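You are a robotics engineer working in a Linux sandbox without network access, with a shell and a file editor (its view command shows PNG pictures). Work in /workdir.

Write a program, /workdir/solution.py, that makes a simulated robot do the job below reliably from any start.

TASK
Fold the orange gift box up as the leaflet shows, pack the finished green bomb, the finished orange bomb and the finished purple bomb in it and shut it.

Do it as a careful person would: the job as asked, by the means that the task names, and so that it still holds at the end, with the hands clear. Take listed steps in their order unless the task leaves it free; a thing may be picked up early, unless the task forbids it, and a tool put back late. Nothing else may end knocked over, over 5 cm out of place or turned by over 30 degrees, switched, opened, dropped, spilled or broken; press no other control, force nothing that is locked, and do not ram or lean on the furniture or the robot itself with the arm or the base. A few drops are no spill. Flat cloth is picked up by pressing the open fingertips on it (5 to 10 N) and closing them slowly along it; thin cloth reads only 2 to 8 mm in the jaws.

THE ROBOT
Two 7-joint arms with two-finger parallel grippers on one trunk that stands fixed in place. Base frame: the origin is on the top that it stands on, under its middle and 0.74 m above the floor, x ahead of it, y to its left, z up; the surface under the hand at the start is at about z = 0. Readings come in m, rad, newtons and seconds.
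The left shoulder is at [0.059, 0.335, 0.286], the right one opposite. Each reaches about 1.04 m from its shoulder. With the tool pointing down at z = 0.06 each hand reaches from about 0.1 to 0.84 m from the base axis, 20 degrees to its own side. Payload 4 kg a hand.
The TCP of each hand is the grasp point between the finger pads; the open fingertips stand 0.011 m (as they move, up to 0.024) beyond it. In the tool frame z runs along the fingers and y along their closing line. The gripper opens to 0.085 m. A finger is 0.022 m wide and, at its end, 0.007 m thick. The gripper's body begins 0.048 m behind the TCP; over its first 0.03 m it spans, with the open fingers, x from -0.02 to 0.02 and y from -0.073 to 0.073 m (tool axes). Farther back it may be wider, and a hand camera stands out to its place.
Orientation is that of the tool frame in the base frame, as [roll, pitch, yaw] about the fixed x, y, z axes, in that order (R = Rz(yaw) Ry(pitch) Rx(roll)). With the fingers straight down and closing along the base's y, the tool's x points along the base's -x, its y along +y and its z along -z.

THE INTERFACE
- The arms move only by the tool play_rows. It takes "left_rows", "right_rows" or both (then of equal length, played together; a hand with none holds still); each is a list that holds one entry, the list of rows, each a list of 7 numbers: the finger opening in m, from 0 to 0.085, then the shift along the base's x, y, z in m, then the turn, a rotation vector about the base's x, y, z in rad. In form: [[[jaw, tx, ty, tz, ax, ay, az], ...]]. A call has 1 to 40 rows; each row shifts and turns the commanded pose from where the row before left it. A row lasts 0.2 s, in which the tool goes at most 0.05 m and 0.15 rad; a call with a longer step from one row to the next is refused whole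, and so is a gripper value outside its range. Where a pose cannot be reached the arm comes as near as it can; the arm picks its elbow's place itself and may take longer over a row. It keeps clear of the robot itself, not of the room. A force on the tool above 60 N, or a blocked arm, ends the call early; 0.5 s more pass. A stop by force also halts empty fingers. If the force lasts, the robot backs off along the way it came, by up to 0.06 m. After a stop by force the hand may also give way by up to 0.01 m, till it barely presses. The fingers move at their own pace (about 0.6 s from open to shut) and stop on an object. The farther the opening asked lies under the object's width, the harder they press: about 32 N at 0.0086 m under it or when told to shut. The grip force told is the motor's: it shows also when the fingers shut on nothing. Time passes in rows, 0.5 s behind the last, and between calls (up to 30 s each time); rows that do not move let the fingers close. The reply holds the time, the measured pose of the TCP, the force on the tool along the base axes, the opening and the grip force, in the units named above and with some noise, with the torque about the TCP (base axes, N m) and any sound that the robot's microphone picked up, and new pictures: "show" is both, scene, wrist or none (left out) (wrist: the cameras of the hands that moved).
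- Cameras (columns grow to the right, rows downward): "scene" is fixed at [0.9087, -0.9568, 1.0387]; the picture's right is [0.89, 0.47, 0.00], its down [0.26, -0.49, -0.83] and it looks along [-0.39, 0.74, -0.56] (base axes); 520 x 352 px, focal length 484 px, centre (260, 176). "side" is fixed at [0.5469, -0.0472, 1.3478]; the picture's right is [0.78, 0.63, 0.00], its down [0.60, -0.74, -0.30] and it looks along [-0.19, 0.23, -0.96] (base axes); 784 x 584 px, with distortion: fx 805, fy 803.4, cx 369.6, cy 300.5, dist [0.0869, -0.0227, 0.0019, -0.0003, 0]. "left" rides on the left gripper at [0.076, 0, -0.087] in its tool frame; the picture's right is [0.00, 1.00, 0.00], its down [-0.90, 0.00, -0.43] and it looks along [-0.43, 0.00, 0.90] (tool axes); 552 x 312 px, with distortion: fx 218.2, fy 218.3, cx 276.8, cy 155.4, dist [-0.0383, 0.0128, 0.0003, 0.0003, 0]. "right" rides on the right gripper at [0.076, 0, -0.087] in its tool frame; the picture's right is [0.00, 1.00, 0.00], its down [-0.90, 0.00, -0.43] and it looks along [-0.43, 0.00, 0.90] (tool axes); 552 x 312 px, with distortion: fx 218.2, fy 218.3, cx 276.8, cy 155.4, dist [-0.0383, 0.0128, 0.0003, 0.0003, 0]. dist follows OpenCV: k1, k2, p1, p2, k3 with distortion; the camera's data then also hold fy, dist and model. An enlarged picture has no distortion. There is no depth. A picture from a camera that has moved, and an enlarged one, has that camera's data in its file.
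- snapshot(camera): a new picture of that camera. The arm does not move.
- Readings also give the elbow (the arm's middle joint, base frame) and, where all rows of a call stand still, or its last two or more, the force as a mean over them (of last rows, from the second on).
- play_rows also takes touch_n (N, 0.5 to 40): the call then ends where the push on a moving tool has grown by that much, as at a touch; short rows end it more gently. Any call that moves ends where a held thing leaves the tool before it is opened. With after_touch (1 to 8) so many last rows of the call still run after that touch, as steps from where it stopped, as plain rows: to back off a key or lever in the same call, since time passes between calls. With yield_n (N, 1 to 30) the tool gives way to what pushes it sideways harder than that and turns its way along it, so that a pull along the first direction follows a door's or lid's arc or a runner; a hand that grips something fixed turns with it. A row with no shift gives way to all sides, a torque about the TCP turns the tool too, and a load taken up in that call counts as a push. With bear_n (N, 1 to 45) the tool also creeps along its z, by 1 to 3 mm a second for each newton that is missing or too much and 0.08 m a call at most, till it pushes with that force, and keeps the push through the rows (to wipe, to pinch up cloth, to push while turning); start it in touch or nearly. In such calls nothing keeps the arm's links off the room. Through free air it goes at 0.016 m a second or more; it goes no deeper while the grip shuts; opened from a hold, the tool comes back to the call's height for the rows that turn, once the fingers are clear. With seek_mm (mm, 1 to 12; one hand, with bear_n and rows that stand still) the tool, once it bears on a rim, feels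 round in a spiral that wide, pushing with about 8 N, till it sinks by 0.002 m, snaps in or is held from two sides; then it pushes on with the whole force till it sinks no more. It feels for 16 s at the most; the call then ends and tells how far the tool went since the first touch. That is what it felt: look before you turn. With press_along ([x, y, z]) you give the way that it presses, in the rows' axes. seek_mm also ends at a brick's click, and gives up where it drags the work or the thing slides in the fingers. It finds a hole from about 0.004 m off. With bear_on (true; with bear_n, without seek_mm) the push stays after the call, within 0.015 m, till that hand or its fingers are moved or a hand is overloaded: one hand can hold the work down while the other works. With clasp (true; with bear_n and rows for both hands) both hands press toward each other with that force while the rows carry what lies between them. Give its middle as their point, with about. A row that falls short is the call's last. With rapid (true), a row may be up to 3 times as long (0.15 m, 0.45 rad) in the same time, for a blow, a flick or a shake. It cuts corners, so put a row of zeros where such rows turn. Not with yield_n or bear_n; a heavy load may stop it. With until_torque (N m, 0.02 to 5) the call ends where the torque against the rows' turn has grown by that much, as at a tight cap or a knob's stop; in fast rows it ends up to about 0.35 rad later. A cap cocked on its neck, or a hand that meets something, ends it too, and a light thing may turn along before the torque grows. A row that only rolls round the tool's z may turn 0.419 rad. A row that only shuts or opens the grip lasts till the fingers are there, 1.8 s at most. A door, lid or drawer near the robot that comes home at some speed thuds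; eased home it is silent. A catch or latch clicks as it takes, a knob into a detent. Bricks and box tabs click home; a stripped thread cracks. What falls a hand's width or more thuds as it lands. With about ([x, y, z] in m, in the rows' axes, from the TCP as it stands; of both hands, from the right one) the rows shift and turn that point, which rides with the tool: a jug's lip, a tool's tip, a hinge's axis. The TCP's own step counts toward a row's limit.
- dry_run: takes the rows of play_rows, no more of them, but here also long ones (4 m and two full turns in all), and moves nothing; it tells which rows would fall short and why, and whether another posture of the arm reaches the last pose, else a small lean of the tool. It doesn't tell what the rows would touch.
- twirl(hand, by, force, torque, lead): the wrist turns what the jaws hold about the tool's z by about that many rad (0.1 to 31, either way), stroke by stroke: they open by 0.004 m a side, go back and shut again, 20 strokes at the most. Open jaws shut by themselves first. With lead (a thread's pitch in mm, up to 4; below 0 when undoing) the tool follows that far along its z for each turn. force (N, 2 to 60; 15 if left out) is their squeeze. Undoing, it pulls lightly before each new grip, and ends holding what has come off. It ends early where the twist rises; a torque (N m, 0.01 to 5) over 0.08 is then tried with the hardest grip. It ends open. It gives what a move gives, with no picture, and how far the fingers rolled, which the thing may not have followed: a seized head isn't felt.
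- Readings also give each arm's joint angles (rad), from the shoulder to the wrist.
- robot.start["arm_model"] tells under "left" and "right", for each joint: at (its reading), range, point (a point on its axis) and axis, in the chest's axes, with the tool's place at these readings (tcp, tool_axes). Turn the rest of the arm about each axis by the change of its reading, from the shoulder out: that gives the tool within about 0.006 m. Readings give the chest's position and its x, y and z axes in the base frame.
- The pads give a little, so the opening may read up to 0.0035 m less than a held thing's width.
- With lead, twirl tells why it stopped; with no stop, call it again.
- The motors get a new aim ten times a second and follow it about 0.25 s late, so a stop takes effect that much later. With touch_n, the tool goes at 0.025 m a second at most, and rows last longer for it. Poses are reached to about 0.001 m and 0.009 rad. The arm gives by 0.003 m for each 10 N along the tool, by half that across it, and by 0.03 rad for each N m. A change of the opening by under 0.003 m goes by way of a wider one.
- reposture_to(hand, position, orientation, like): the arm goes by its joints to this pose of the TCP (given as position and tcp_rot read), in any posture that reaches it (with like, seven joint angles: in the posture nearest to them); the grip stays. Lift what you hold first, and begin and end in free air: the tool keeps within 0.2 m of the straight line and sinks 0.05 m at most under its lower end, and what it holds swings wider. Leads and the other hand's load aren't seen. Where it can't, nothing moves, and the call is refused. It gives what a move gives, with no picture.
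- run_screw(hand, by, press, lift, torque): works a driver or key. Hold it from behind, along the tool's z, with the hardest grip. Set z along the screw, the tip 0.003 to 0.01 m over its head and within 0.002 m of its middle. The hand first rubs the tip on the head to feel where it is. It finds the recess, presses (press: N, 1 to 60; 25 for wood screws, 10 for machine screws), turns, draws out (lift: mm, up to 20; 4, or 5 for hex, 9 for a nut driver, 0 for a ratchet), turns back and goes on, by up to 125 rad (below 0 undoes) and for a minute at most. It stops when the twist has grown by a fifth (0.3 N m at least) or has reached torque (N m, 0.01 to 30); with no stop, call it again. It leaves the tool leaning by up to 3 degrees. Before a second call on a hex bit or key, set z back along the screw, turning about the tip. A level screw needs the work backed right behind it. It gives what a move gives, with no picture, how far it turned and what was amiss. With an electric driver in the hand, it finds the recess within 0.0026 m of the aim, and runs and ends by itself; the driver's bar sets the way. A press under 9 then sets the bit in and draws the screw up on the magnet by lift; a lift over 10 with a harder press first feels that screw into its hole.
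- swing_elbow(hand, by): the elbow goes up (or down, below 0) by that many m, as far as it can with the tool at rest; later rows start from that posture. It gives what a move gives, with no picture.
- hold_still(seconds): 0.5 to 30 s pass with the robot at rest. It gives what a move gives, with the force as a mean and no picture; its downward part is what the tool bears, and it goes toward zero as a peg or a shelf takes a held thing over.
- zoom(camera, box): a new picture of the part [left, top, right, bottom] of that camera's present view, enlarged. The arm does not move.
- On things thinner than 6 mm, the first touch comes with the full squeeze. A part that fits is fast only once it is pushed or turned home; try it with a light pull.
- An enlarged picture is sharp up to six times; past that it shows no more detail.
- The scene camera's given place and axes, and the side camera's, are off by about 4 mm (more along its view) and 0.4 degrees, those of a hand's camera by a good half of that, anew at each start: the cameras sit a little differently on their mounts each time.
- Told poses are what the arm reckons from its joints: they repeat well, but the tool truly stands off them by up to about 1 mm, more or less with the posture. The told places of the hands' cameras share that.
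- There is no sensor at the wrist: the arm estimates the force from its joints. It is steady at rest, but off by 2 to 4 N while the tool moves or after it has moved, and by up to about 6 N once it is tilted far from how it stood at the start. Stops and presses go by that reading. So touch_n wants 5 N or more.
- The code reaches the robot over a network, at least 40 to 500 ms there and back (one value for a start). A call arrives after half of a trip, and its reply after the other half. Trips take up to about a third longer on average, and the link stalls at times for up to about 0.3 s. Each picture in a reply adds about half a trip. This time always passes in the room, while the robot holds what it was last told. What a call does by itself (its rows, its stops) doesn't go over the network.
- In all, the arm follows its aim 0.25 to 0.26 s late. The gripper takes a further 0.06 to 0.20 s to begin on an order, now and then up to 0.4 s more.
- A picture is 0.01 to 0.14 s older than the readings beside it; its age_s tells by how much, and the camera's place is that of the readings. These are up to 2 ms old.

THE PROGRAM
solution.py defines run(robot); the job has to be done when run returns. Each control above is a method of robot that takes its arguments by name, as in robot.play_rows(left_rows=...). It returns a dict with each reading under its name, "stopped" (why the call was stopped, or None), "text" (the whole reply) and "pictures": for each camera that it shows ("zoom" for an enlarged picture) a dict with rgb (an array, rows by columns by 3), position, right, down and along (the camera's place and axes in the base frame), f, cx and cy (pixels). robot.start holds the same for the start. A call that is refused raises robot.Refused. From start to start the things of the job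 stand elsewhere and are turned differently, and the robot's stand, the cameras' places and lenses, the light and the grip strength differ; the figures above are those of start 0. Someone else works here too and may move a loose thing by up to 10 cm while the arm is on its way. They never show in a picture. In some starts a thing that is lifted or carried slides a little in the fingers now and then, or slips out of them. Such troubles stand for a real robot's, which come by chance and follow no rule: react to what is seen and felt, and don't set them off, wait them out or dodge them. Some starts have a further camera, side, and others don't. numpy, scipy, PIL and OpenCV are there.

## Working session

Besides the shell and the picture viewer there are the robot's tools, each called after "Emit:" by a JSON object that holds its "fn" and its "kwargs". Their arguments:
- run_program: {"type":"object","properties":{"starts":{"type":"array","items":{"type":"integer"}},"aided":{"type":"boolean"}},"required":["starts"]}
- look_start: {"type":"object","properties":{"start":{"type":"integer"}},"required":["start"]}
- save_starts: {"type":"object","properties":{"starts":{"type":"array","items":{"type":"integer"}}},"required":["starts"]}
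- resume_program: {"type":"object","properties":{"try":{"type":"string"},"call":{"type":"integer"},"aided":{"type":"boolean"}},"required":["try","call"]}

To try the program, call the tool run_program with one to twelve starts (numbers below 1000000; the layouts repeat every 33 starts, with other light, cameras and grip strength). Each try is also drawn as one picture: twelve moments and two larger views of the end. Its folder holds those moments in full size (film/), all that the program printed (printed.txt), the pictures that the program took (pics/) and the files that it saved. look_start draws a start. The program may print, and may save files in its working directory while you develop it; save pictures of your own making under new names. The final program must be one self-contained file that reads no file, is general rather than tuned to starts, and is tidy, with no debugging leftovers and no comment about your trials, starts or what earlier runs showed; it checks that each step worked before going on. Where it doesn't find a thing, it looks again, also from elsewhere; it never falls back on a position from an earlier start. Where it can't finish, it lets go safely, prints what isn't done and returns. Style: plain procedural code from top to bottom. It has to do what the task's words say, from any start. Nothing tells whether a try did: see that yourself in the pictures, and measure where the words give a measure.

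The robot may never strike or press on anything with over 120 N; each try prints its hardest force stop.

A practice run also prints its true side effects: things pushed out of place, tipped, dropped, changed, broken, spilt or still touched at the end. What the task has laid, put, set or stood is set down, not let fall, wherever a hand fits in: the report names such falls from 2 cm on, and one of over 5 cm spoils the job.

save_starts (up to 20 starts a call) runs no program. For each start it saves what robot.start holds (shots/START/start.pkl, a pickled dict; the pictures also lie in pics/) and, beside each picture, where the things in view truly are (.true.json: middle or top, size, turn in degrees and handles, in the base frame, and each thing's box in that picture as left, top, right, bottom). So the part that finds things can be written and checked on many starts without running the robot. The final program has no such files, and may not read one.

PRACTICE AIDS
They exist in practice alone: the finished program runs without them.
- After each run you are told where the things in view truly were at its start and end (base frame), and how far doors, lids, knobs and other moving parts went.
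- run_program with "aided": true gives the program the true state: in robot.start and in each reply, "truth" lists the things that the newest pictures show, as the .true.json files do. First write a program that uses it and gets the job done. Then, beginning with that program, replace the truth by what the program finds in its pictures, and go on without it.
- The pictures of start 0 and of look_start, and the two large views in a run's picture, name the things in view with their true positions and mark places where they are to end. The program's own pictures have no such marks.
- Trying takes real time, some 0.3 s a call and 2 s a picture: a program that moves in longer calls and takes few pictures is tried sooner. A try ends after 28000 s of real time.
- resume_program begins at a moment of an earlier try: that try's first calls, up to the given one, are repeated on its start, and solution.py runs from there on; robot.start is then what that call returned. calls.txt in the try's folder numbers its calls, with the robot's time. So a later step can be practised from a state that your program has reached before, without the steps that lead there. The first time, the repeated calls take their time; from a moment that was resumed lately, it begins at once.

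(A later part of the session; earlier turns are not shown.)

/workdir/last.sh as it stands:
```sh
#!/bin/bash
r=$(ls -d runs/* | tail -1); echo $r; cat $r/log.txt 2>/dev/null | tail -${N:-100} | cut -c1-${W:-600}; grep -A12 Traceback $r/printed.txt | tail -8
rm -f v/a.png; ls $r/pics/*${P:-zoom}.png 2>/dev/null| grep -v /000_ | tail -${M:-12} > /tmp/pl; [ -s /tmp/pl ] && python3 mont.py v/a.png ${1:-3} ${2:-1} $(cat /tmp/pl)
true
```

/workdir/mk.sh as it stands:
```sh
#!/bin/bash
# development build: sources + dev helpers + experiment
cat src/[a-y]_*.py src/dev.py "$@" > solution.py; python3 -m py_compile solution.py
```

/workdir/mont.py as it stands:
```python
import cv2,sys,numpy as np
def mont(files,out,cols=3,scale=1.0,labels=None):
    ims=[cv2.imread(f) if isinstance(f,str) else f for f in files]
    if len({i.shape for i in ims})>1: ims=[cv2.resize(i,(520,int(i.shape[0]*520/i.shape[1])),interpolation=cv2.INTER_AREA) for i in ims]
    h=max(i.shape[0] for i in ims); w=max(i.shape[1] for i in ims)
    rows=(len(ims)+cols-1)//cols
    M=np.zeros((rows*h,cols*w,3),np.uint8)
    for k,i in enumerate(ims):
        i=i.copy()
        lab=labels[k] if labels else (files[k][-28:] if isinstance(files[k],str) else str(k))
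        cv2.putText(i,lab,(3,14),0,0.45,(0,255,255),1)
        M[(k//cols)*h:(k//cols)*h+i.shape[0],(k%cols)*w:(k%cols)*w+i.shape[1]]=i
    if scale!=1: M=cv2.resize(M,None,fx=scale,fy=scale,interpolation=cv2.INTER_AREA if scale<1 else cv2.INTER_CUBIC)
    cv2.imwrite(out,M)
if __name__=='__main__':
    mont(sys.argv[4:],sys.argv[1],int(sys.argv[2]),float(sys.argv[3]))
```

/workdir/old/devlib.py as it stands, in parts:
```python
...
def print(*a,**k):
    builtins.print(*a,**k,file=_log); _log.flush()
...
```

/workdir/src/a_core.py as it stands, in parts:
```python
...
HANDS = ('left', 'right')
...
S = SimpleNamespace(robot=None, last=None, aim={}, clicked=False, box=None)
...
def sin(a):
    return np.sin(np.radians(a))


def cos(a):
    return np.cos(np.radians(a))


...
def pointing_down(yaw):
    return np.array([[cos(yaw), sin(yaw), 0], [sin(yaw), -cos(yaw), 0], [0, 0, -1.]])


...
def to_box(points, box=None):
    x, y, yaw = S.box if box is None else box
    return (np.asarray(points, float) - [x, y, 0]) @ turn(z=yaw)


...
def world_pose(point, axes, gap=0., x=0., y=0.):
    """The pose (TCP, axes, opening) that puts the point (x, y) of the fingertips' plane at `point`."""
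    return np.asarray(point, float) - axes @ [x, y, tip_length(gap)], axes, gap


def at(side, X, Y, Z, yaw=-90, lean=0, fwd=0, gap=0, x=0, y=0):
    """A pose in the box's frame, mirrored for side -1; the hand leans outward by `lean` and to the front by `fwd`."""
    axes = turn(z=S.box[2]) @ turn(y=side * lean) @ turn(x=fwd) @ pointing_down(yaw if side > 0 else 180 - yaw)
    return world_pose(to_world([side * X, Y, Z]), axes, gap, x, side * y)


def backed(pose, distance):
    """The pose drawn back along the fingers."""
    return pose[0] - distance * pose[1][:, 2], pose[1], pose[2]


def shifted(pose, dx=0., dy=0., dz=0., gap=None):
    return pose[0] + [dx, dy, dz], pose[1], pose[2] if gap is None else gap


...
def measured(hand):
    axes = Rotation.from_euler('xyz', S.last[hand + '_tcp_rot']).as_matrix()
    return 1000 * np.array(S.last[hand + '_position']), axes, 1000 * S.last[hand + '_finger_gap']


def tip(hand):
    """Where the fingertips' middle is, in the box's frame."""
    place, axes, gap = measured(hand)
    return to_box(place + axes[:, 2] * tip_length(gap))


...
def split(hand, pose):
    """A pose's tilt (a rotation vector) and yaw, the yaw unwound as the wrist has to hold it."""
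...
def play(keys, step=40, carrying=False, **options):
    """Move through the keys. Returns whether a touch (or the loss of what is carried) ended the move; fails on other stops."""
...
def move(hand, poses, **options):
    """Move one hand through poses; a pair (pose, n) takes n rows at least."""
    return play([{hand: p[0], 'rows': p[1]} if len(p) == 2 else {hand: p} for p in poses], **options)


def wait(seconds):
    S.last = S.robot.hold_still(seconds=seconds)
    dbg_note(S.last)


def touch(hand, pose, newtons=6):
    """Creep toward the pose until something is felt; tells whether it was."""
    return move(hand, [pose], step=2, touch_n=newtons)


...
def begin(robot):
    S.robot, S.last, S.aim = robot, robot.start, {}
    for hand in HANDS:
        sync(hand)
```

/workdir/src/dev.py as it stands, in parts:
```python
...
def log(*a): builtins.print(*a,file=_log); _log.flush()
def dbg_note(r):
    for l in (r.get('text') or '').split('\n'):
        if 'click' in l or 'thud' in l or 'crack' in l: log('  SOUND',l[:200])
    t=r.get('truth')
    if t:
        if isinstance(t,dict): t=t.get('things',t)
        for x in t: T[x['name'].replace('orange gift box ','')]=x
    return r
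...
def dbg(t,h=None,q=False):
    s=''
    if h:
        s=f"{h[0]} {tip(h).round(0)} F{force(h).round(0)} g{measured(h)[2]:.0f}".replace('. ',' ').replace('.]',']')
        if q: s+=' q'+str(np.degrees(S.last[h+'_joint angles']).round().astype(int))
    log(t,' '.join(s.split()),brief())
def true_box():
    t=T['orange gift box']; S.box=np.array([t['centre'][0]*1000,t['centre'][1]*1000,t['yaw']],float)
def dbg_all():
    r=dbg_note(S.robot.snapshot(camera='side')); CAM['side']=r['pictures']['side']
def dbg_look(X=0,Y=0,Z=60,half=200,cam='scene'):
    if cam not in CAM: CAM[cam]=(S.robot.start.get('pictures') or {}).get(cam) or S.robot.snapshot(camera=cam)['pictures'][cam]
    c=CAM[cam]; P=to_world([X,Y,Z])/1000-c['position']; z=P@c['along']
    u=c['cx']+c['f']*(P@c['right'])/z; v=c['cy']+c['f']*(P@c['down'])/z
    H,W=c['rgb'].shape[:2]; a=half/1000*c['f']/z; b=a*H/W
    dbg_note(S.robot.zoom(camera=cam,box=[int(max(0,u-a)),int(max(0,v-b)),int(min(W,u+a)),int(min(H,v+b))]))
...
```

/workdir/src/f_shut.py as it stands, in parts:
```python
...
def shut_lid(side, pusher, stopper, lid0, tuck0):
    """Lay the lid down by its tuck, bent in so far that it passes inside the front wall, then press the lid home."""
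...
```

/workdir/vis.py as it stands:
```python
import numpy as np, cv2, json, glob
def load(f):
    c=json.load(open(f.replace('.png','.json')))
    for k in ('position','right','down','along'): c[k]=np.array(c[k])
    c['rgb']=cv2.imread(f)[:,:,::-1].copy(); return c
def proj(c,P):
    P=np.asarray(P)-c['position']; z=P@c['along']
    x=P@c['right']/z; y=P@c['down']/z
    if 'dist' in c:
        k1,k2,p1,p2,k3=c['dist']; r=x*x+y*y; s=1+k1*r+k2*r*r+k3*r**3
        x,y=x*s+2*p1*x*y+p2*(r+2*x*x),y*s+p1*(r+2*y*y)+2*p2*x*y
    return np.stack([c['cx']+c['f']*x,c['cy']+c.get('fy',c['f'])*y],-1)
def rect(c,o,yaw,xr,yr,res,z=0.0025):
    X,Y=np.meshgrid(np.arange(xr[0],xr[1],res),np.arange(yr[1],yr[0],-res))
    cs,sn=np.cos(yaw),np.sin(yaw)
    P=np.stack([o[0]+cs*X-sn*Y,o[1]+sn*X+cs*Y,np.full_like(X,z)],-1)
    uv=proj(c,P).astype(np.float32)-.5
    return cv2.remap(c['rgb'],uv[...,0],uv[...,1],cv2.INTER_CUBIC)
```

Emit:
{"fn": "resume_program", "kwargs": {"try": "038_start7", "call": 179, "aided": true}}

```text
start 7: the program ran to its end; ended at 637 s after 80 calls; force stops 0; side effects: none; picture: runs/044_start7/film.png
truly, at the start (base frame, m): orange gift box middle [0.344, -0.185, 0.001], turned 91.0 degrees; finished green bomb middle [0.198, 0.213, 0.038], turned -178.0 degrees; orange gift box inside top [0.34, -0.185, 0.003], turned 91.0 degrees; finished orange bomb middle [0.185, 0.124, 0.038], turned 160.0 degrees; finished purple bomb middle [0.173, 0.035, 0.038], turned 177.0 degrees; orange gift box front wall middle [0.429, -0.184, 0.001], turned to 0.0 degrees (shut 90.0, open 0.0); orange gift box left front ear middle [0.429, -0.311, 0.001], turned to -0.0 degrees (shut 90.0, open 0.0); orange gift box left outer wall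 middle [0.346, -0.327, 0.001], turned to -0.0 degrees (shut 90.0, open 0.0); orange gift box back wall middle [0.258, -0.187, 0.001], turned to -0.0 degrees (shut 90.0, open 0.0); orange gift box right front ear middle [0.426, -0.057, 0.001], turned to -0.0 degrees (shut 90.0, open 0.0); orange gift box left wall top middle [0.346, -0.364, 0.001], turned to -0.0 degrees (shut 90.0, open 0.0); orange gift box left back ear middle [0.262, -0.313, 0.001], turned to 0.0 degrees (shut 90.0, open 0.0); orange gift box right outer wall middle [0.342, -0.044, 0.001], turned to -0.0 degrees (shut 90.0, open 0.0); orange gift box right inner wall middle [0.341, 0.029, 0.001], turned to -0.0 degrees (shut 90.0, open 0.0); orange gift box left inner wall middle [0.347, -0.4, 0.001], turned to -0.0 degrees (shut 90.0, open 0.0); orange gift box right wall top middle [0.341, -0.007, 0.001], turned to -0.0 degrees (shut 90.0, open 0.0)
truly, at the end (base frame, m): orange gift box middle [0.364, -0.203, 0.001], turned 91.0 degrees; finished green bomb middle [0.198, 0.213, 0.038], turned -178.0 degrees; orange gift box inside top [0.36, -0.203, 0.003], turned 91.0 degrees; finished orange bomb middle [0.185, 0.124, 0.038], turned 160.0 degrees; finished purple bomb middle [0.173, 0.035, 0.038], turned 177.0 degrees; orange gift box lid middle [0.364, -0.203, 0.068], turned to 91.9 degrees (shut 90.0, open 0.0); orange gift box left outer wall middle [0.367, -0.31, 0.036], turned to 89.6 degrees (shut 90.0, open 0.0); orange gift box left wall top middle [0.367, -0.307, 0.07], turned to 87.1 degrees (shut 90.0, open 0.0); orange gift box left inner wall middle [0.367, -0.304, 0.037], turned to 92.3 degrees (shut 90.0, open 0.0); orange gift box left lid wing middle [0.365, -0.296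, 0.043], turned to 98.9 degrees (shut 90.0, open 0.0); orange gift box right wall top middle [0.362, -0.099, 0.07], turned to 84.8 degrees (shut 90.0, open 0.0); orange gift box tuck flap middle [0.413, -0.202, 0.034], turned to 87.5 degrees (shut 90.0, open 0.0); orange gift box front wall middle [0.42, -0.202, 0.035], turned to 82.6 degrees (shut 90.0, open 0.0); orange gift box left front ear middle [0.4, -0.306, 0.037], turned to 89.8 degrees (shut 90.0, open 0.0); orange gift box back wall middle [0.314, -0.204, 0.036], turned to 90.6 degrees (shut 90.0, open 0.0); orange gift box right lid wing middle [0.36, -0.109, 0.042], turned to 97.7 degrees (shut 90.0, open 0.0)
truly, parts that move: orange gift box front wall turns from 90 (shut) to 0 (open) degrees: 0 at the start, 0 to 90.8 on the way, 82.6 at the end; orange gift box left front ear turns from 90 (shut) to 0 (open) degrees: -0 at the start, -0 to 89.8 on the way, 89.8 at the end; orange gift box left outer wall turns from 90 (shut) to 0 (open) degrees: -0 at the start, -0 to 89.6 on the way, 89.6 at the end; orange gift box back wall turns from 90 (shut) to 0 (open) degrees: -0 at the start, -0 to 90.6 on the way, 90.6 at the end; orange gift box right front ear turns from 90 (shut) to 0 (open) degrees: -0 at the start, -0 to -0 on the way, -0 at the end; orange gift box left wall top turns from 90 (shut) to 0 (open) degrees: -0 at the start, -0 to 87.2 on the way, 87.1 at the end; orange gift box left back ear turns from 90 (shut) to 0 (open) degrees: 0 at the start, 0 to 0 on the way, 0 at the end; orange gift box right outer wall turns from 90 (shut) to 0 (open) degrees: -0 at the start, -0 to 89.6 on the way, 89.6 at the end
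```

```bash
cd /workdir; M=4 ./last.sh 2 0.6; ls runs/044_start7/pics | tail -12; python3 mont.py v/b.png 3 1 $(ls runs/044_start7/pics/*right.png | tail -3)
```

```text
runs/044_start7
at r [410 147 35] F[-1 1 -0] g60 [352 -194 91] BW=87 FW=91 L=-25 LLW=99 RLW=98 TF=45
57 57.0 0.1
56 57.0 0.0
55.3 55.6 0.0
54.6 55.6 0.1
54 54.2 0.1
53.4 53.6 0.1
52.8 53.6 0.1
lifted 53.6 0.1
green [410. 147.  38.] t0 orange [321. 161.  38.] t0 purple [232. 175.  38.] t0
over r [16 -3 61] F[-0 1 1] g54 [352 -194 91] BW=87 FW=91 L=-25 LLW=99 RLW=98 TF=45
down r [16 -3 26] F[-0 -1 0] g54 [352 -194 91] BW=87 FW=91 L=-25 LLW=99 RLW=98 TF=45
green [410. 147.  38.] t0 orange [321. 161.  38.] t0 purple [232. 175.  38.] t0
up r [ 16 -8 136] F[-0 0 -1] g59 [352 -194 91] BW=87 FW=91 L=-25 LLW=99 RLW=98 TF=45
green [410. 147.  38.] t0 orange [321. 161.  38.] t0 purple [232. 175.  38.] t0
pushed r [ 8 -0 136] F[-1 1 -3] g0 [352 -194 91] BW=87 FW=91 L=-25 LLW=99 RLW=98 TF=45
green [410. 147.  38.] t0 orange [321. 161.  38.] t0 purple [232. 175.  38.] t0
green [410. 147.  38.] t0 orange [321. 161.  38.] t0 purple [232. 175.  38.] t0
at r [322 161 36] F[-1 0 -2] g60 [352 -194 91] BW=87 FW=91 L=-25 LLW=99 RLW=98 TF=45
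57 57.0 0.3
56 57.0 0.2
55.3 56.0 0.0
54.6 55.3 0.1
54 53.9 0.1
53.4 53.9 0.1
52.8 53.2 0.0
lifted 53.2 0.1
green [410. 147.  38.] t0 orange [321. 161.  38.] t0 purple [232. 175.  38.] t0
over r [-15 -2 62] F[-1 1 2] g53 [352 -194 91] BW=87 FW=91 L=-25 LLW=99 RLW=98 TF=45
down r [-14 -2 27] F[ 1 -0 1] g53 [352 -194 91] BW=87 FW=91 L=-25 LLW=99 RLW=98 TF=45
green [410. 147.  38.] t0 orange [321. 161.  38.] t0 purple [232. 175.  38.] t0
up r [-15 -7 137] F[-0 0 -1] g59 [352 -194 91] BW=87 FW=91 L=-25 LLW=99 RLW=98 TF=45
green [410. 147.  38.] t0 orange [321. 161.  38.] t0 purple [232. 175.  38.] t0
pushed r [ -7 -0 138] F[-0 0 -2] g0 [352 -194 91] BW=87 FW=91 L=-25 LLW=99 RLW=98 TF=45
green [410. 147.  38.] t0 orange [321. 161.  38.] t0 purple [232. 175.  38.] t0
green [410. 147.  38.] t0 orange [321. 161.  38.] t0 purple [232. 175.  38.] t0
at r [233 175 36] F[-0 0 -1] g60 [352 -194 91] BW=87 FW=91 L=-25 LLW=99 RLW=98 TF=45
57 56.7 0.0
56 56.7 0.0
55.3 55.6 0.1
54.6 55.6 0.1
54 54.9 0.1
53.4 53.6 0.1
52.8 53.6 0.0
lifted 53.6 0.0
green [410. 147.  38.] t0 orange [321. 161.  38.] t0 purple [232. 175.  38.] t0
over r [ 1 -3 63] F[ 1 -0 1] g54 [354 -198 91] BW=87 FW=91 L=-25 LLW=99 RLW=98 TF=45
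down r [ 1 -2 28] F[-0 -1 0] g54 [354 -198 91] BW=87 FW=91 L=-25 LLW=99 RLW=98 TF=45
green [410. 147.  38.] t0 orange [321. 161.  38.] t0 purple [232. 175.  38.] t0
up r [ 1 -7 138] F[ 1 0 -2] g59 [354 -198 91] BW=87 FW=91 L=-25 LLW=99 RLW=98 TF=45
green [410. 147.  38.] t0 orange [321. 161.  38.] t0 purple [232. 175.  38.] t0
green [410. 147.  38.] t0 orange [321. 161.  38.] t0 purple [232. 175.  38.] t0
60 l [-48 36 196] F[1 1 5] g0 [357 -199 92] BW=87 FW=91 L=-16 LLW=99 RLW=98 TF=77
upright l [-48 -2 166] F[-2 1 5] g0 [359 -201 92] BW=90 FW=91 L=-4 LLW=99 RLW=98 TF=102
a 140 l [-48 -21 137] F[ 1 -4 9] g0 [354 -203 91 t2] BW=90 FW=91 L=17 LLW=99 RLW=98 TF=114
a 167 l [-46 -45 101] F[ 2 -6 7] g0 [352 -202 92] BW=90 FW=91 L=44 LLW=99 RLW=98 TF=114
a 178 l [-47 -49 85] F[ 2 -6 6] g0 [351 -202 92] BW=90 FW=91 L=53 LLW=99 RLW=98 TF=114
a 188 l [-47 -51 72] F[ 2 -6 5] g0 [351 -202 92] BW=90 FW=91 L=62 LLW=99 RLW=98 TF=114
out 5 l [-47 -52 72] F[ 2 -3 3] g0 [352 -202 92] BW=90 FW=91 L=61 LLW=99 RLW=98 TF=114
out 10 l [-49 -55 73] F[ 0 -2 3] g0 [353 -203 92] BW=90 FW=91 L=59 LLW=99 RLW=98 TF=112
out 15 l [-49 -59 72] F[ 0 -0 2] g0 [354 -203 92] BW=90 FW=91 L=58 LLW=99 RLW=98 TF=108
out 25 l [-49 -69 72] F[ 3 -1 2] g0 [354 -203 92] BW=90 FW=91 L=58 LLW=99 RLW=98 TF=108
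above l [ 1 -15 151] F[-1 0 1] g0 [354 -203 92] BW=90 FW=91 L=58 LLW=99 RLW=98 TF=108
shut l [ 1 -33 69] F[1 1 5] g0 [364 -203 91] BW=91 FW=83 L=92 LLW=99 RLW=98 TF=88
released l [ 1 -33 151] F[-1 -1 0] g0 [364 -203 91] BW=91 FW=83 L=92 LLW=99 RLW=98 TF=88
end  [364 -203 91] BW=91 FW=83 L=92 LLW=99 RLW=98 TF=88
green [414. 149.  38.] t0 orange [325. 163.  38.] t0 purple [236. 177.  38.] t0
279_zoom.json
279_zoom.png
281_side.json
281_side.png
297_scene.json
297_scene.png
298_zoom.json
298_zoom.png
306_side.json
306_side.png
307_zoom.json
307_zoom.png
```

View /workdir/v/b.png

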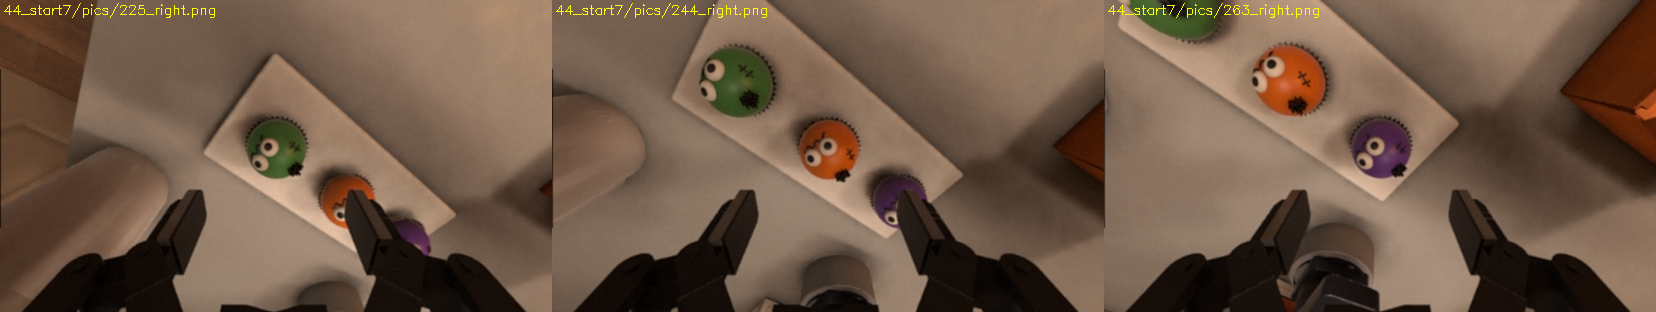

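```bash
cd /workdir; cat > t7.py <<'E'
def pick(hand,p,yaw,z):
    down=lambda h,g:world_pose([p[0],p[1],h],pointing_down(yaw),g)
    move(hand,[down(200,80),down(110,80)])
    move(hand,[down(z,80),(down(z,60),3)]); dbg('at',hand)
    s=''
    for g in np.arange(55,42,-1.):
        move(hand,[(shifted(S.aim[hand],gap=g),3)]); s+=f"{g:.0f}:{measured(hand)[2]:.1f}/{S.last[hand+'_grip_force']} "
        if S.last[hand+'_grip_force']>3: break
    log(s)
    move(hand,[(shifted(S.aim[hand],dz=15),3),shifted(S.aim[hand],dz=110)],carrying=True); log('lifted',round(measured(hand)[2],2),S.last[hand+'_grip_force']); bombs()
    dbg_note(S.robot.snapshot(camera=hand))
    return g
def bombs():
    log(' '.join(f"{k.split()[1]} {to_box(1000*np.array(v['centre'])).round(0)} t{v['tilt']}" for k,v in T.items() if 'bomb' in k))
def run(robot):
    begin(robot); dbg_note(robot.start); L,R=HANDS; S.box=np.array([352,-194,91.]); ONLY.extend('BW FW L TF RLW LLW'.split())
    play([{L:world_pose([380,480,300],pointing_down(10)),R:at(-1,0,-100,260)}]); dbg_all(); true_box()
    dbg_look(*to_box([185,124,38]),70)
    for c,side in (('green',1),('orange',-1),('purple',0)):
        p=1000*np.array(T[f'finished {c} bomb']['centre'])
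        g=pick(R,p,S.box[2]-90+30,12+22)
        put=lambda Y,Z,gap=g:at(1,side*15,Y,Z,gap=gap)
        move(R,[put(-110,145),put(-8,135),put(-3,60)],carrying=True); dbg('over',R)
        move(R,[(put(-3,25),6)],carrying=True); dbg('down',R); bombs()
        move(R,[(put(-3,25,g+5),3),put(-8,135,g+5)]); dbg('up',R); bombs()
        if side:
            push=lambda X,Z:at(side,X,0,Z,y=-7)
            move(R,[push(-25,135),push(-25,16),(push(39,16),10),push(25,16),push(0,135)]); dbg('pushed',R); bombs()
        move(R,[at(1,0,-110,160)]); dbg_all(); bombs()
    dbg_look(0,0,60,130,'side')
    play([{L:at(1,220,-60,200),R:at(-1,220,-60,200)}]); dbg_all(); true_box()
    shut_lid(1,L,R,-28,45); wait(10); dbg_all(); dbg('end'); bombs(); dbg_look(0,0,50,150)
E
./mk.sh t7.py
```

```text
(no output)
```

Emit:
{"fn": "resume_program", "kwargs": {"try": "038_start7", "call": 179, "aided": true}}

```text
start 7: the program ran to its end; ended at 647 s after 83 calls; force stops 0; side effects: none; picture: runs/045_start7/film.png
truly, at the start (base frame, m): orange gift box middle [0.344, -0.185, 0.001], turned 91.0 degrees; finished green bomb middle [0.198, 0.213, 0.038], turned -178.0 degrees; orange gift box inside top [0.34, -0.185, 0.003], turned 91.0 degrees; finished orange bomb middle [0.185, 0.124, 0.038], turned 160.0 degrees; finished purple bomb middle [0.173, 0.035, 0.038], turned 177.0 degrees; orange gift box front wall middle [0.429, -0.184, 0.001], turned to 0.0 degrees (shut 90.0, open 0.0); orange gift box left front ear middle [0.429, -0.311, 0.001], turned to -0.0 degrees (shut 90.0, open 0.0); orange gift box left outer wall middle [0.346, -0.327, 0.001], turned to -0.0 degrees (shut 90.0, open 0.0); orange gift box back wall middle [0.258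, -0.187, 0.001], turned to -0.0 degrees (shut 90.0, open 0.0); orange gift box right front ear middle [0.426, -0.057, 0.001], turned to -0.0 degrees (shut 90.0, open 0.0); orange gift box left wall top middle [0.346, -0.364, 0.001], turned to -0.0 degrees (shut 90.0, open 0.0); orange gift box left back ear middle [0.262, -0.313, 0.001], turned to 0.0 degrees (shut 90.0, open 0.0); orange gift box right outer wall middle [0.342, -0.044, 0.001], turned to -0.0 degrees (shut 90.0, open 0.0); orange gift box right inner wall middle [0.341, 0.029, 0.001], turned to -0.0 degrees (shut 90.0, open 0.0); orange gift box left inner wall middle [0.347, -0.4, 0.001], turned to -0.0 degrees (shut 90.0, open 0.0); orange gift box right wall top middle [0.341, -0.007, 0.001], turned to -0.0 degrees (shut 90.0, open 0.0)
truly, at the end (base frame, m): orange gift box middle [0.355, -0.194, 0.001], turned 92.0 degrees; finished green bomb middle [0.354, -0.129, 0.029], turned 169.0 degrees; orange gift box inside top [0.351, -0.194, 0.003], turned 92.0 degrees; finished orange bomb middle [0.355, -0.258, 0.029], turned 119.0 degrees; finished purple bomb middle [0.358, -0.195, 0.029], turned 148.0 degrees; orange gift box lid middle [0.355, -0.194, 0.068], turned to 91.4 degrees (shut 90.0, open 0.0); orange gift box left outer wall middle [0.358, -0.301, 0.036], turned to 89.6 degrees (shut 90.0, open 0.0); orange gift box left wall top middle [0.358, -0.298, 0.07], turned to 87.1 degrees (shut 90.0, open 0.0); orange gift box left inner wall middle [0.358, -0.295, 0.037], turned to 92.3 degrees (shut 90.0, open 0.0); orange gift box left lid wing middle [0.357, -0.292, 0.042], turned to 89.3 degrees (shut 90.0, open 0.0); orange gift box front wall middle [0.407, -0.192, 0.035],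 turned to 89.2 degrees (shut 90.0, open 0.0); orange gift box tuck flap middle [0.404, -0.192, 0.034], turned to 88.2 degrees (shut 90.0, open 0.0); orange gift box right wall top middle [0.351, -0.09, 0.07], turned to 85.2 degrees (shut 90.0, open 0.0); orange gift box back wall middle [0.304, -0.196, 0.036], turned to 91.1 degrees (shut 90.0, open 0.0); orange gift box right lid wing middle [0.35, -0.097, 0.042], turned to 89.2 degrees (shut 90.0, open 0.0); orange gift box right inner wall middle [0.351, -0.093, 0.037], turned to 94.1 degrees (shut 90.0, open 0.0)
truly, parts that move: orange gift box front wall turns from 90 (shut) to 0 (open) degrees: 0 at the start, 0 to 90.8 on the way, 89.2 at the end; orange gift box left front ear turns from 90 (shut) to 0 (open) degrees: -0 at the start, -0 to -0 on the way, -0 at the end; orange gift box left outer wall turns from 90 (shut) to 0 (open) degrees: -0 at the start, -0 to 89.6 on the way, 89.6 at the end; orange gift box back wall turns from 90 (shut) to 0 (open) degrees: -0 at the start, -0 to 91.1 on the way, 91.1 at the end; orange gift box right front ear turns from 90 (shut) to 0 (open) degrees: -0 at the start, -0 to -0 on the way, -0 at the end; orange gift box left wall top turns from 90 (shut) to 0 (open) degrees: -0 at the start, -0 to 87.2 on the way, 87.1 at the end; orange gift box left back ear turns from 90 (shut) to 0 (open) degrees: 0 at the start, 0 to 0 on the way, 0 at the end; orange gift box right outer wall turns from 90 (shut) to 0 (open) degrees: -0 at the start, -0 to 89.6 on the way, 89.6 at the end
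```

```bash
cd /workdir; M=4 ./last.sh 2 0.8
```

```text
runs/045_start7
at r [410 147 35] F[-0 -1 -1] g60 [352 -194 91] BW=87 FW=91 L=-25 LLW=99 RLW=98 TF=45
55:55.3/0.2 54:55.3/0.1 53:53.2/0.0 52:53.2/0.2 51:51.1/0.0 50:51.1/0.0 49:50.4/2.2 48:50.4/4.4 
lifted 50.4 4.3
green [410. 147. 148.] t0 orange [321. 161.  38.] t0 purple [232. 175.  38.] t0
over r [16 -3 62] F[ 0 1 -1] g50 [352 -194 91] BW=87 FW=91 L=-25 LLW=99 RLW=98 TF=45
down r [16 -3 28] F[ 0 -0 0] g50 [352 -194 91] BW=87 FW=91 L=-25 LLW=99 RLW=98 TF=45
green [15. -4. 32.] t0 orange [321. 161.  38.] t0 purple [232. 175.  38.] t0
up r [ 16 -9 137] F[-0 1 -2] g53 [352 -194 91] BW=87 FW=91 L=-25 LLW=99 RLW=98 TF=45
green [17. -4. 29.] t0 orange [321. 161.  38.] t0 purple [232. 175.  38.] t0
pushed r [ -5 -0 138] F[-1 1 -1] g0 [352 -194 91] BW=87 FW=91 L=-25 LLW=99 RLW=98 TF=45
green [67. -2. 29.] t0 orange [321. 161.  38.] t0 purple [232. 175.  38.] t0
green [67. -2. 29.] t0 orange [321. 161.  38.] t0 purple [232. 175.  38.] t0
at r [321 161 36] F[ 1 0 -2] g60 [352 -194 91] BW=87 FW=91 L=-25 LLW=99 RLW=98 TF=45
55:55.3/0.0 54:55.3/0.0 53:53.2/0.1 52:53.2/0.0 51:51.4/0.1 50:50.8/0.1 49:50.4/3.0 48:50.4/3.9 
lifted 50.4 4.7
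green [67. -2. 29.] t0 orange [321. 161. 148.] t0 purple [232. 175.  38.] t0
over r [-14 -4 63] F[-0 -0 -1] g50 [352 -194 91] BW=87 FW=91 L=-25 LLW=99 RLW=98 TF=45
down r [-14 -4 28] F[0 0 0] g50 [352 -194 91] BW=87 FW=91 L=-25 LLW=99 RLW=98 TF=45
green [67. -2. 29.] t0 orange [-14.  -4.  32.] t0 purple [232. 175.  38.] t0
up r [-14 -9 138] F[-0 1 -1] g53 [352 -194 91] BW=87 FW=91 L=-25 LLW=99 RLW=98 TF=45
green [67. -2. 29.] t0 orange [-16.  -4.  29.] t0 purple [232. 175.  38.] t0
pushed r [ 8 -0 138] F[-0 -1 -2] g0 [352 -193 91] BW=87 FW=91 L=-25 LLW=99 RLW=98 TF=45
green [72. -2. 29.] t0 orange [-65.   0.  29.] t0 purple [232. 175.  38.] t0
green [72. -2. 29.] t0 orange [-65.   0.  29.] t0 purple [232. 175.  38.] t0
at r [232 176 37] F[ 0 -1 -1] g60 [352 -193 91] BW=87 FW=91 L=-25 LLW=99 RLW=98 TF=45
55:55.3/0.0 54:55.3/0.1 53:53.2/0.0 52:53.2/0.2 51:51.1/0.1 50:51.1/0.0 49:49.7/0.6 48:49.7/1.5 47:49.7/4.4 
lifted 49.7 3.9
green [72. -2. 29.] t0 orange [-65.   0.  29.] t0 purple [232. 175. 148.] t0
over r [ 0 -3 64] F[0 2 0] g50 [352 -194 91] BW=87 FW=91 L=-25 LLW=99 RLW=98 TF=45
down r [ 0 -3 29] F[-1 -0 2] g50 [352 -194 91] BW=87 FW=91 L=-25 LLW=99 RLW=98 TF=45
green [72. -2. 29.] t0 orange [-66.   0.  29.] t0 purple [-0. -4. 32.] t0
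up r [ 0 -8 139] F[1 0 0] g52 [352 -194 91] BW=87 FW=91 L=-25 LLW=99 RLW=98 TF=45
green [72. -2. 29.] t0 orange [-66.   0.  29.] t0 purple [-0. -4. 29.] t0
green [72. -2. 29.] t0 orange [-66.   0.  29.] t0 purple [-0. -4. 29.] t0
60 l [-48 35 196] F[1 1 6] g0 [352 -194 91] BW=88 FW=91 L=-15 LLW=99 RLW=98 TF=76
upright l [-48 -0 166] F[-2 1 6] g0 [352 -194 91] BW=90 FW=91 L=-2 LLW=99 RLW=98 TF=100
a 140 l [-49 -22 138] F[ 2 -5 9] g0 [352 -194 91 t1] BW=90 FW=91 L=18 LLW=99 RLW=98 TF=114
a 167 l [-48 -45 101] F[-0 -5 8] g0 [351 -193 92] BW=88 FW=91 L=46 LLW=99 RLW=98 TF=114
a 178 l [-48 -49 86] F[ 2 -5 6] g0 [351 -193 92] BW=88 FW=91 L=55 LLW=99 RLW=98 TF=114
a 188 l [-48 -50 71] F[ 1 -6 4] g0 [350 -193 92] BW=88 FW=91 L=64 LLW=99 RLW=92 TF=114
out 5 l [-48 -51 71] F[-0 -3 3] g0 [351 -193 92] BW=89 FW=91 L=64 LLW=99 RLW=92 TF=114
out 10 l [-49 -55 72] F[-1 -0 5] g0 [351 -193 92] BW=90 FW=91 L=61 LLW=99 RLW=92 TF=111
out 15 l [-50 -59 72] F[-1 3 2] g0 [351 -193 92] BW=90 FW=91 L=60 LLW=99 RLW=92 TF=108
out 25 l [-50 -69 71] F[-1 1 3] g0 [351 -193 92] BW=90 FW=91 L=60 LLW=99 RLW=92 TF=108
above l [ 1 -14 151] F[ 2 -1 2] g0 [351 -193 92] BW=90 FW=91 L=60 LLW=99 RLW=92 TF=108
shut l [ 0 -33 69] F[1 1 5] g0 [355 -194 92] BW=91 FW=89 L=91 LLW=89 RLW=89 TF=88
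released l [ 1 -33 151] F[2 1 0] g0 [355 -194 92] BW=91 FW=89 L=91 LLW=89 RLW=89 TF=88
end  [355 -194 92] BW=91 FW=89 L=91 LLW=89 RLW=89 TF=88
green [65. -3. 29.] t0 orange [-64.  -2.  29.] t0 purple [-1. -6. 29.] t0
```

View /workdir/v/a.png

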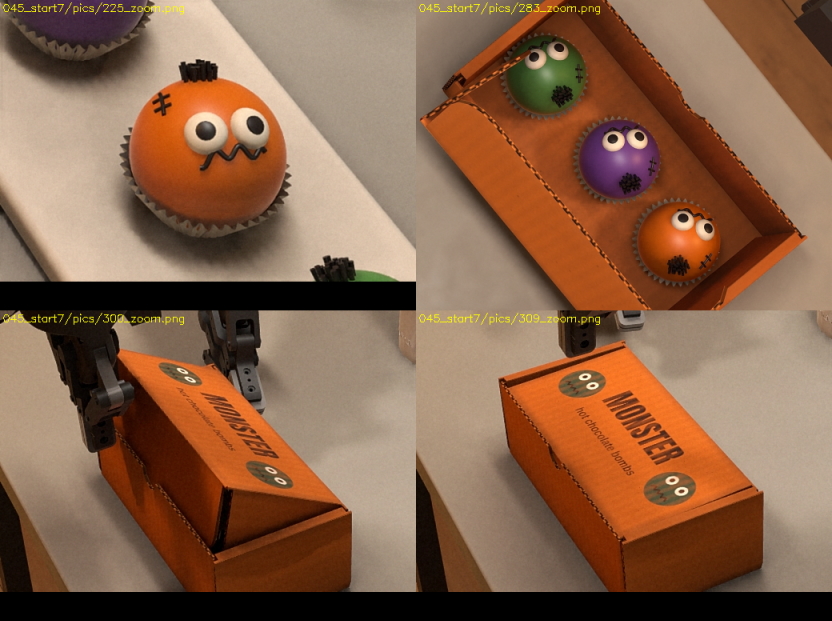

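```bash
cd /workdir
ls -ld --time-style=full-iso runs/04[345]* runs/03[05]*; ls -l --time-style=full-iso runs/045_start7/pics | sed -n '2,4p;$p'; cat > tab.py <<'E'
import numpy as np,cv2,json
from vis import *
from mont import mont
from scipy import optimize,ndimage
res=.004; ims=[]; out={}
X,Y=np.meshgrid(np.arange(-.6,.9,res),np.arange(-.9,.9,res),indexing='ij')
P=np.stack([X,Y,0*X],-1)
for s in range(33):
    wood=np.zeros(X.shape); grey=np.zeros(X.shape)
    for cam in ('side','scene'):
        c=load(f'shots/{s}/pics/000_{cam}.png'); uv=proj(c,P).astype(np.float32)-.5
        z=(P-c['position'])@c['along']; r=np.hypot((P-c['position'])@c['right'],(P-c['position'])@c['down'])/z
        im=cv2.remap(cv2.GaussianBlur(c['rgb'],(0,0),1),uv[...,0],uv[...,1],cv2.INTER_LINEAR).astype(float); ok=(im[...,0]>25)&(z>0)&(r<.8)
        a=np.log((im[...,0]+2)/(im[...,2]+2)); a0=np.percentile(a[ok&(X<.35)&(X>0)&(abs(Y)<.4)],25)
        wood+=ok&(a-a0>.4)&(a-a0<1.1); grey+=ok&(abs(a-a0)<.2)
    sc=np.where(wood>0,-1.,np.where(grey>0,.5,0))
    best=None
    for yaw in np.arange(-60,61,1.):
        u=X*np.cos(np.radians(yaw))+Y*np.sin(np.radians(yaw)); v=-X*np.sin(np.radians(yaw))+Y*np.cos(np.radians(yaw))
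        H=np.histogram2d(u.ravel(),v.ravel(),bins=[np.arange(-.3,.9,res),np.arange(-.9,.9,res)],weights=sc.ravel())[0].cumsum(0).cumsum(1)
        n=int(1.1/res); D=H[:,n:]-H[:,:-n]; i,j=np.unravel_index(D.argmax(),D.shape)
        if best is None or D[i,j]>best[0]: best=(D[i,j],yaw,-.3+res*(i+1),-.9+res*(j+1))
    out[s]=[best[1],round(1000*best[2]),round(1000*best[3]),round(1000*best[3])+1100]; print(s,out[s],end='; ')
    yaw=np.radians(best[1]); u=X*np.cos(yaw)+Y*np.sin(yaw); v=-X*np.sin(yaw)+Y*np.cos(yaw); m=(u<best[2])&(v>best[3])&(v<best[3]+1.1)
    im=np.dstack([sc*100+128]*3).astype(np.uint8); im[m^ndimage.binary_erosion(m)]=(0,0,255); ims.append(cv2.resize(im[::-1,::-1].copy(),None,fx=.5,fy=.5,interpolation=cv2.INTER_AREA))
json.dump(out,open('tables.json','w')); mont(ims,'v/b.png',7,1,[str(i) for i in range(33)])
E
python3 tab.py; python3 - <<'E'
import pickle
st=pickle.load(open('/workdir/shots/7/start.pkl','rb'))
print(st['arm_model']['left']); print(st['arm_model']['right']['range']); print({k:v for k,v in st['pictures']['left'].items() if k!='rgb'})
E
```

```text
drwxr-xr-x 4 agent agent 4096 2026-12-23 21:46:13.123480248 +0000 runs/030_start7
drwxr-xr-x 4 agent agent 4096 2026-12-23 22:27:17.839584206 +0000 runs/035_start7
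drwxr-xr-x 4 agent agent 4096 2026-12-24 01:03:44.259980109 +0000 runs/043_start7
drwxr-xr-x 4 agent agent 4096 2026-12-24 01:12:39.576002688 +0000 runs/044_start7
drwxr-xr-x 4 agent agent 4096 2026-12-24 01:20:29.936022527 +0000 runs/045_start7
-rw-r--r-- 1 agent agent    276 1970-01-01 00:00:00.000000000 +0000 223_side.json
-rw-r--r-- 1 agent agent 643352 1970-01-01 00:00:00.000000000 +0000 223_side.png
-rw-r--r-- 1 agent agent    197 1970-01-01 00:00:00.000000000 +0000 224_scene.json
-rw-r--r-- 1 agent agent 287302 1970-01-01 00:00:00.000000000 +0000 309_zoom.png
0 [np.float64(-1.0), 472, -408, 692]; 1 [np.float64(0.0), 476, -696, 404]; 2 [np.float64(19.0), 56, -896, 204]; 3 [np.float64(0.0), 512, -648, 452]; 4 [np.float64(0.0), 476, -708, 392]; 5 [np.float64(0.0), 472, -404, 696]; 6 [np.float64(-1.0), 468, -696, 404]; 7 [np.float64(0.0), 472, -696, 404]; 8 [np.float64(0.0), 476, -700, 400]; 9 [np.float64(0.0), 480, -700, 400]; 10 [np.float64(0.0), 376, -716, 384]; 11 [np.float64(0.0), 424, -660, 440]; 12 [np.float64(0.0), 476, -696, 404]; 13 [np.float64(0.0), 476, -604, 496]; 14 [np.float64(-45.0), 372, -508, 592]; 15 [np.float64(1.0), 416, -712, 388]; 16 [np.float64(0.0), 432, -660, 440]; 17 [np.float64(0.0), 472, -700, 400]; 18 [np.float64(60.0), 796, -896, 204]; 19 [np.float64(0.0), 472, -700, 400]; 20 [np.float64(0.0), 420, -660, 440]; 21 [np.float64(0.0), 476, -404, 696]; 22 [np.float64(0.0), 372, -704, 396]; 23 [np.float64(-12.0), 356, -340, 760]; 24 [np.float64(0.0), 472, -708, 392]; 25 [np.float64(-45.0), 368, -504, 596]; 26 [np.float64(0.0), 424, -556, 544]; 27 [np.float64(0.0), 412, -712, 388]; 28 [np.float64(19.0), 648, -204, 896]; 29 [np.float64(45.0), 608, -368, 732]; 30 [np.float64(60.0), 712, -896, 204]; 31 [np.float64(-1.0), 372, -712, 388]; 32 [np.float64(0.0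), 528, -596, 504]; {'at': [0.15586, 0.39933, -0.55554, 1.42332, 0.20926, 1.37497, 2.42234], 'range': [[-3.05433, 3.05433], [-2.19911, 2.19911], [-3.05433, 3.05433], [0.03491, 2.53073], [-3.05433, 3.05433], [-2.04204, 2.04204], [-3.05433, 3.05433]], 'point': [[0.06, 0.33, -0.1283], [0.0608, 0.3353, 0.0], [0.1426, 0.3289, 0.1939], [0.2195, 0.3114, 0.389], [0.3699, 0.1722, 0.3504], [0.4483, 0.1038, 0.3302], [0.4484, 0.1031, 0.1627]], 'axis': [[0.0, 0.0, -1.0], [0.1552, 0.9879, 0.0], [0.3841, -0.0603, 0.9213], [0.6119, 0.7639, -0.205], [0.7404, -0.6444, -0.1913], [0.6563, 0.7545, -0.0012], [0.0018, -0.0031, -1.0]], 'slides': [False, False, False, False, False, False, False], 'tcp': [0.4487, 0.1027, 0.0207], 'tool_axes': [[-1.0, -0.0033, -0.0017], [-0.0033, 1.0, -0.0031], [0.0018, -0.0031, -1.0]]}
[[-3.05433, 3.05433], [-2.19911, 2.19911], [-3.05433, 3.05433], [0.03491, 2.53073], [-3.05433, 3.05433], [-2.04204, 2.04204], [-3.05433, 3.05433]]
{'position': array([0.3734, 0.1022, 0.3923]), 'right': array([-0.0038,  1.    , -0.0034]), 'down': array([0.9022, 0.0049, 0.4312]), 'along': array([ 0.4312, -0.0014, -0.9022]), 'f': 218.2, 'cx': 276.8, 'cy': 155.4, 'fy': 218.3, 'dist': array([-0.0383,  0.0128,  0.0003,  0.0003,  0.    ]), 'model': 'radial', 'age_s': 0.042}
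```

View /workdir/v/b.png

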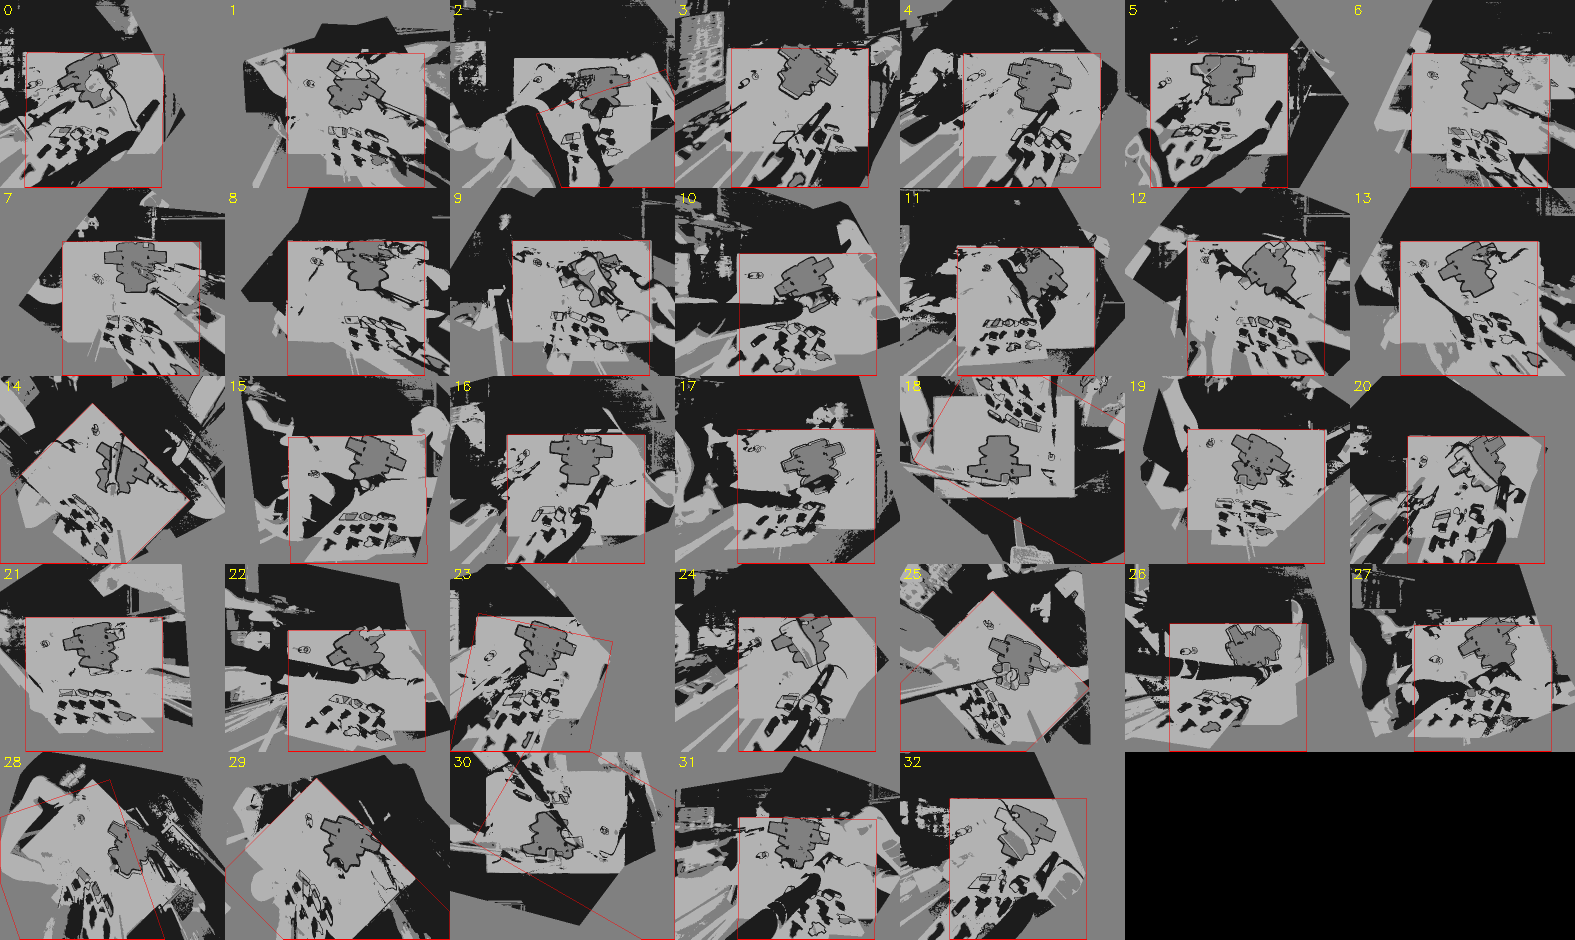

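```bash
cd /workdir
cat > t8.py <<'E'
def run(robot):
    begin(robot); dbg_note(robot.start); L,R=HANDS; dbg_all(); true_box(); ONLY.extend('BW FW L TF RLW LLW LOW ROW'.split())
    play([{R:world_pose([420,-480,300],pointing_down(-10))}])
    p=lambda:at(1,40,40,0,yaw=-90,gap=80)
    move(L,[backed(p(),150)]); move(L,[backed(p(),14)]); touch(L,backed(p(),-10)); dbg('touch',L)
    start=S.box.copy(); goal=np.array([340,-190,90.])
    for depth in (2,5):
        z=tip(L)[2] if depth==2 else z
        move(L,[(backed(p(),z-depth),3)]); dbg('press',L)
        for t in (.1,.25,.5):
            S.box=start+(goal-start)*(t+(depth==5)*.5)
            move(L,[(backed(p(),z-depth),4)],step=10); dbg(f'drag {S.box.round()}',L)
    for goal in ([340,-190,120],[250,-190,120],[250,-100,60]):
        S.box=np.array(goal,float); move(L,[(backed(p(),z-depth),10)],step=10); dbg(f'drag {S.box.round()}',L)
    move(L,[backed(p(),100)]); dbg_all(); dbg('end')
E
./mk.sh t8.py
```

```text
(no output)
```

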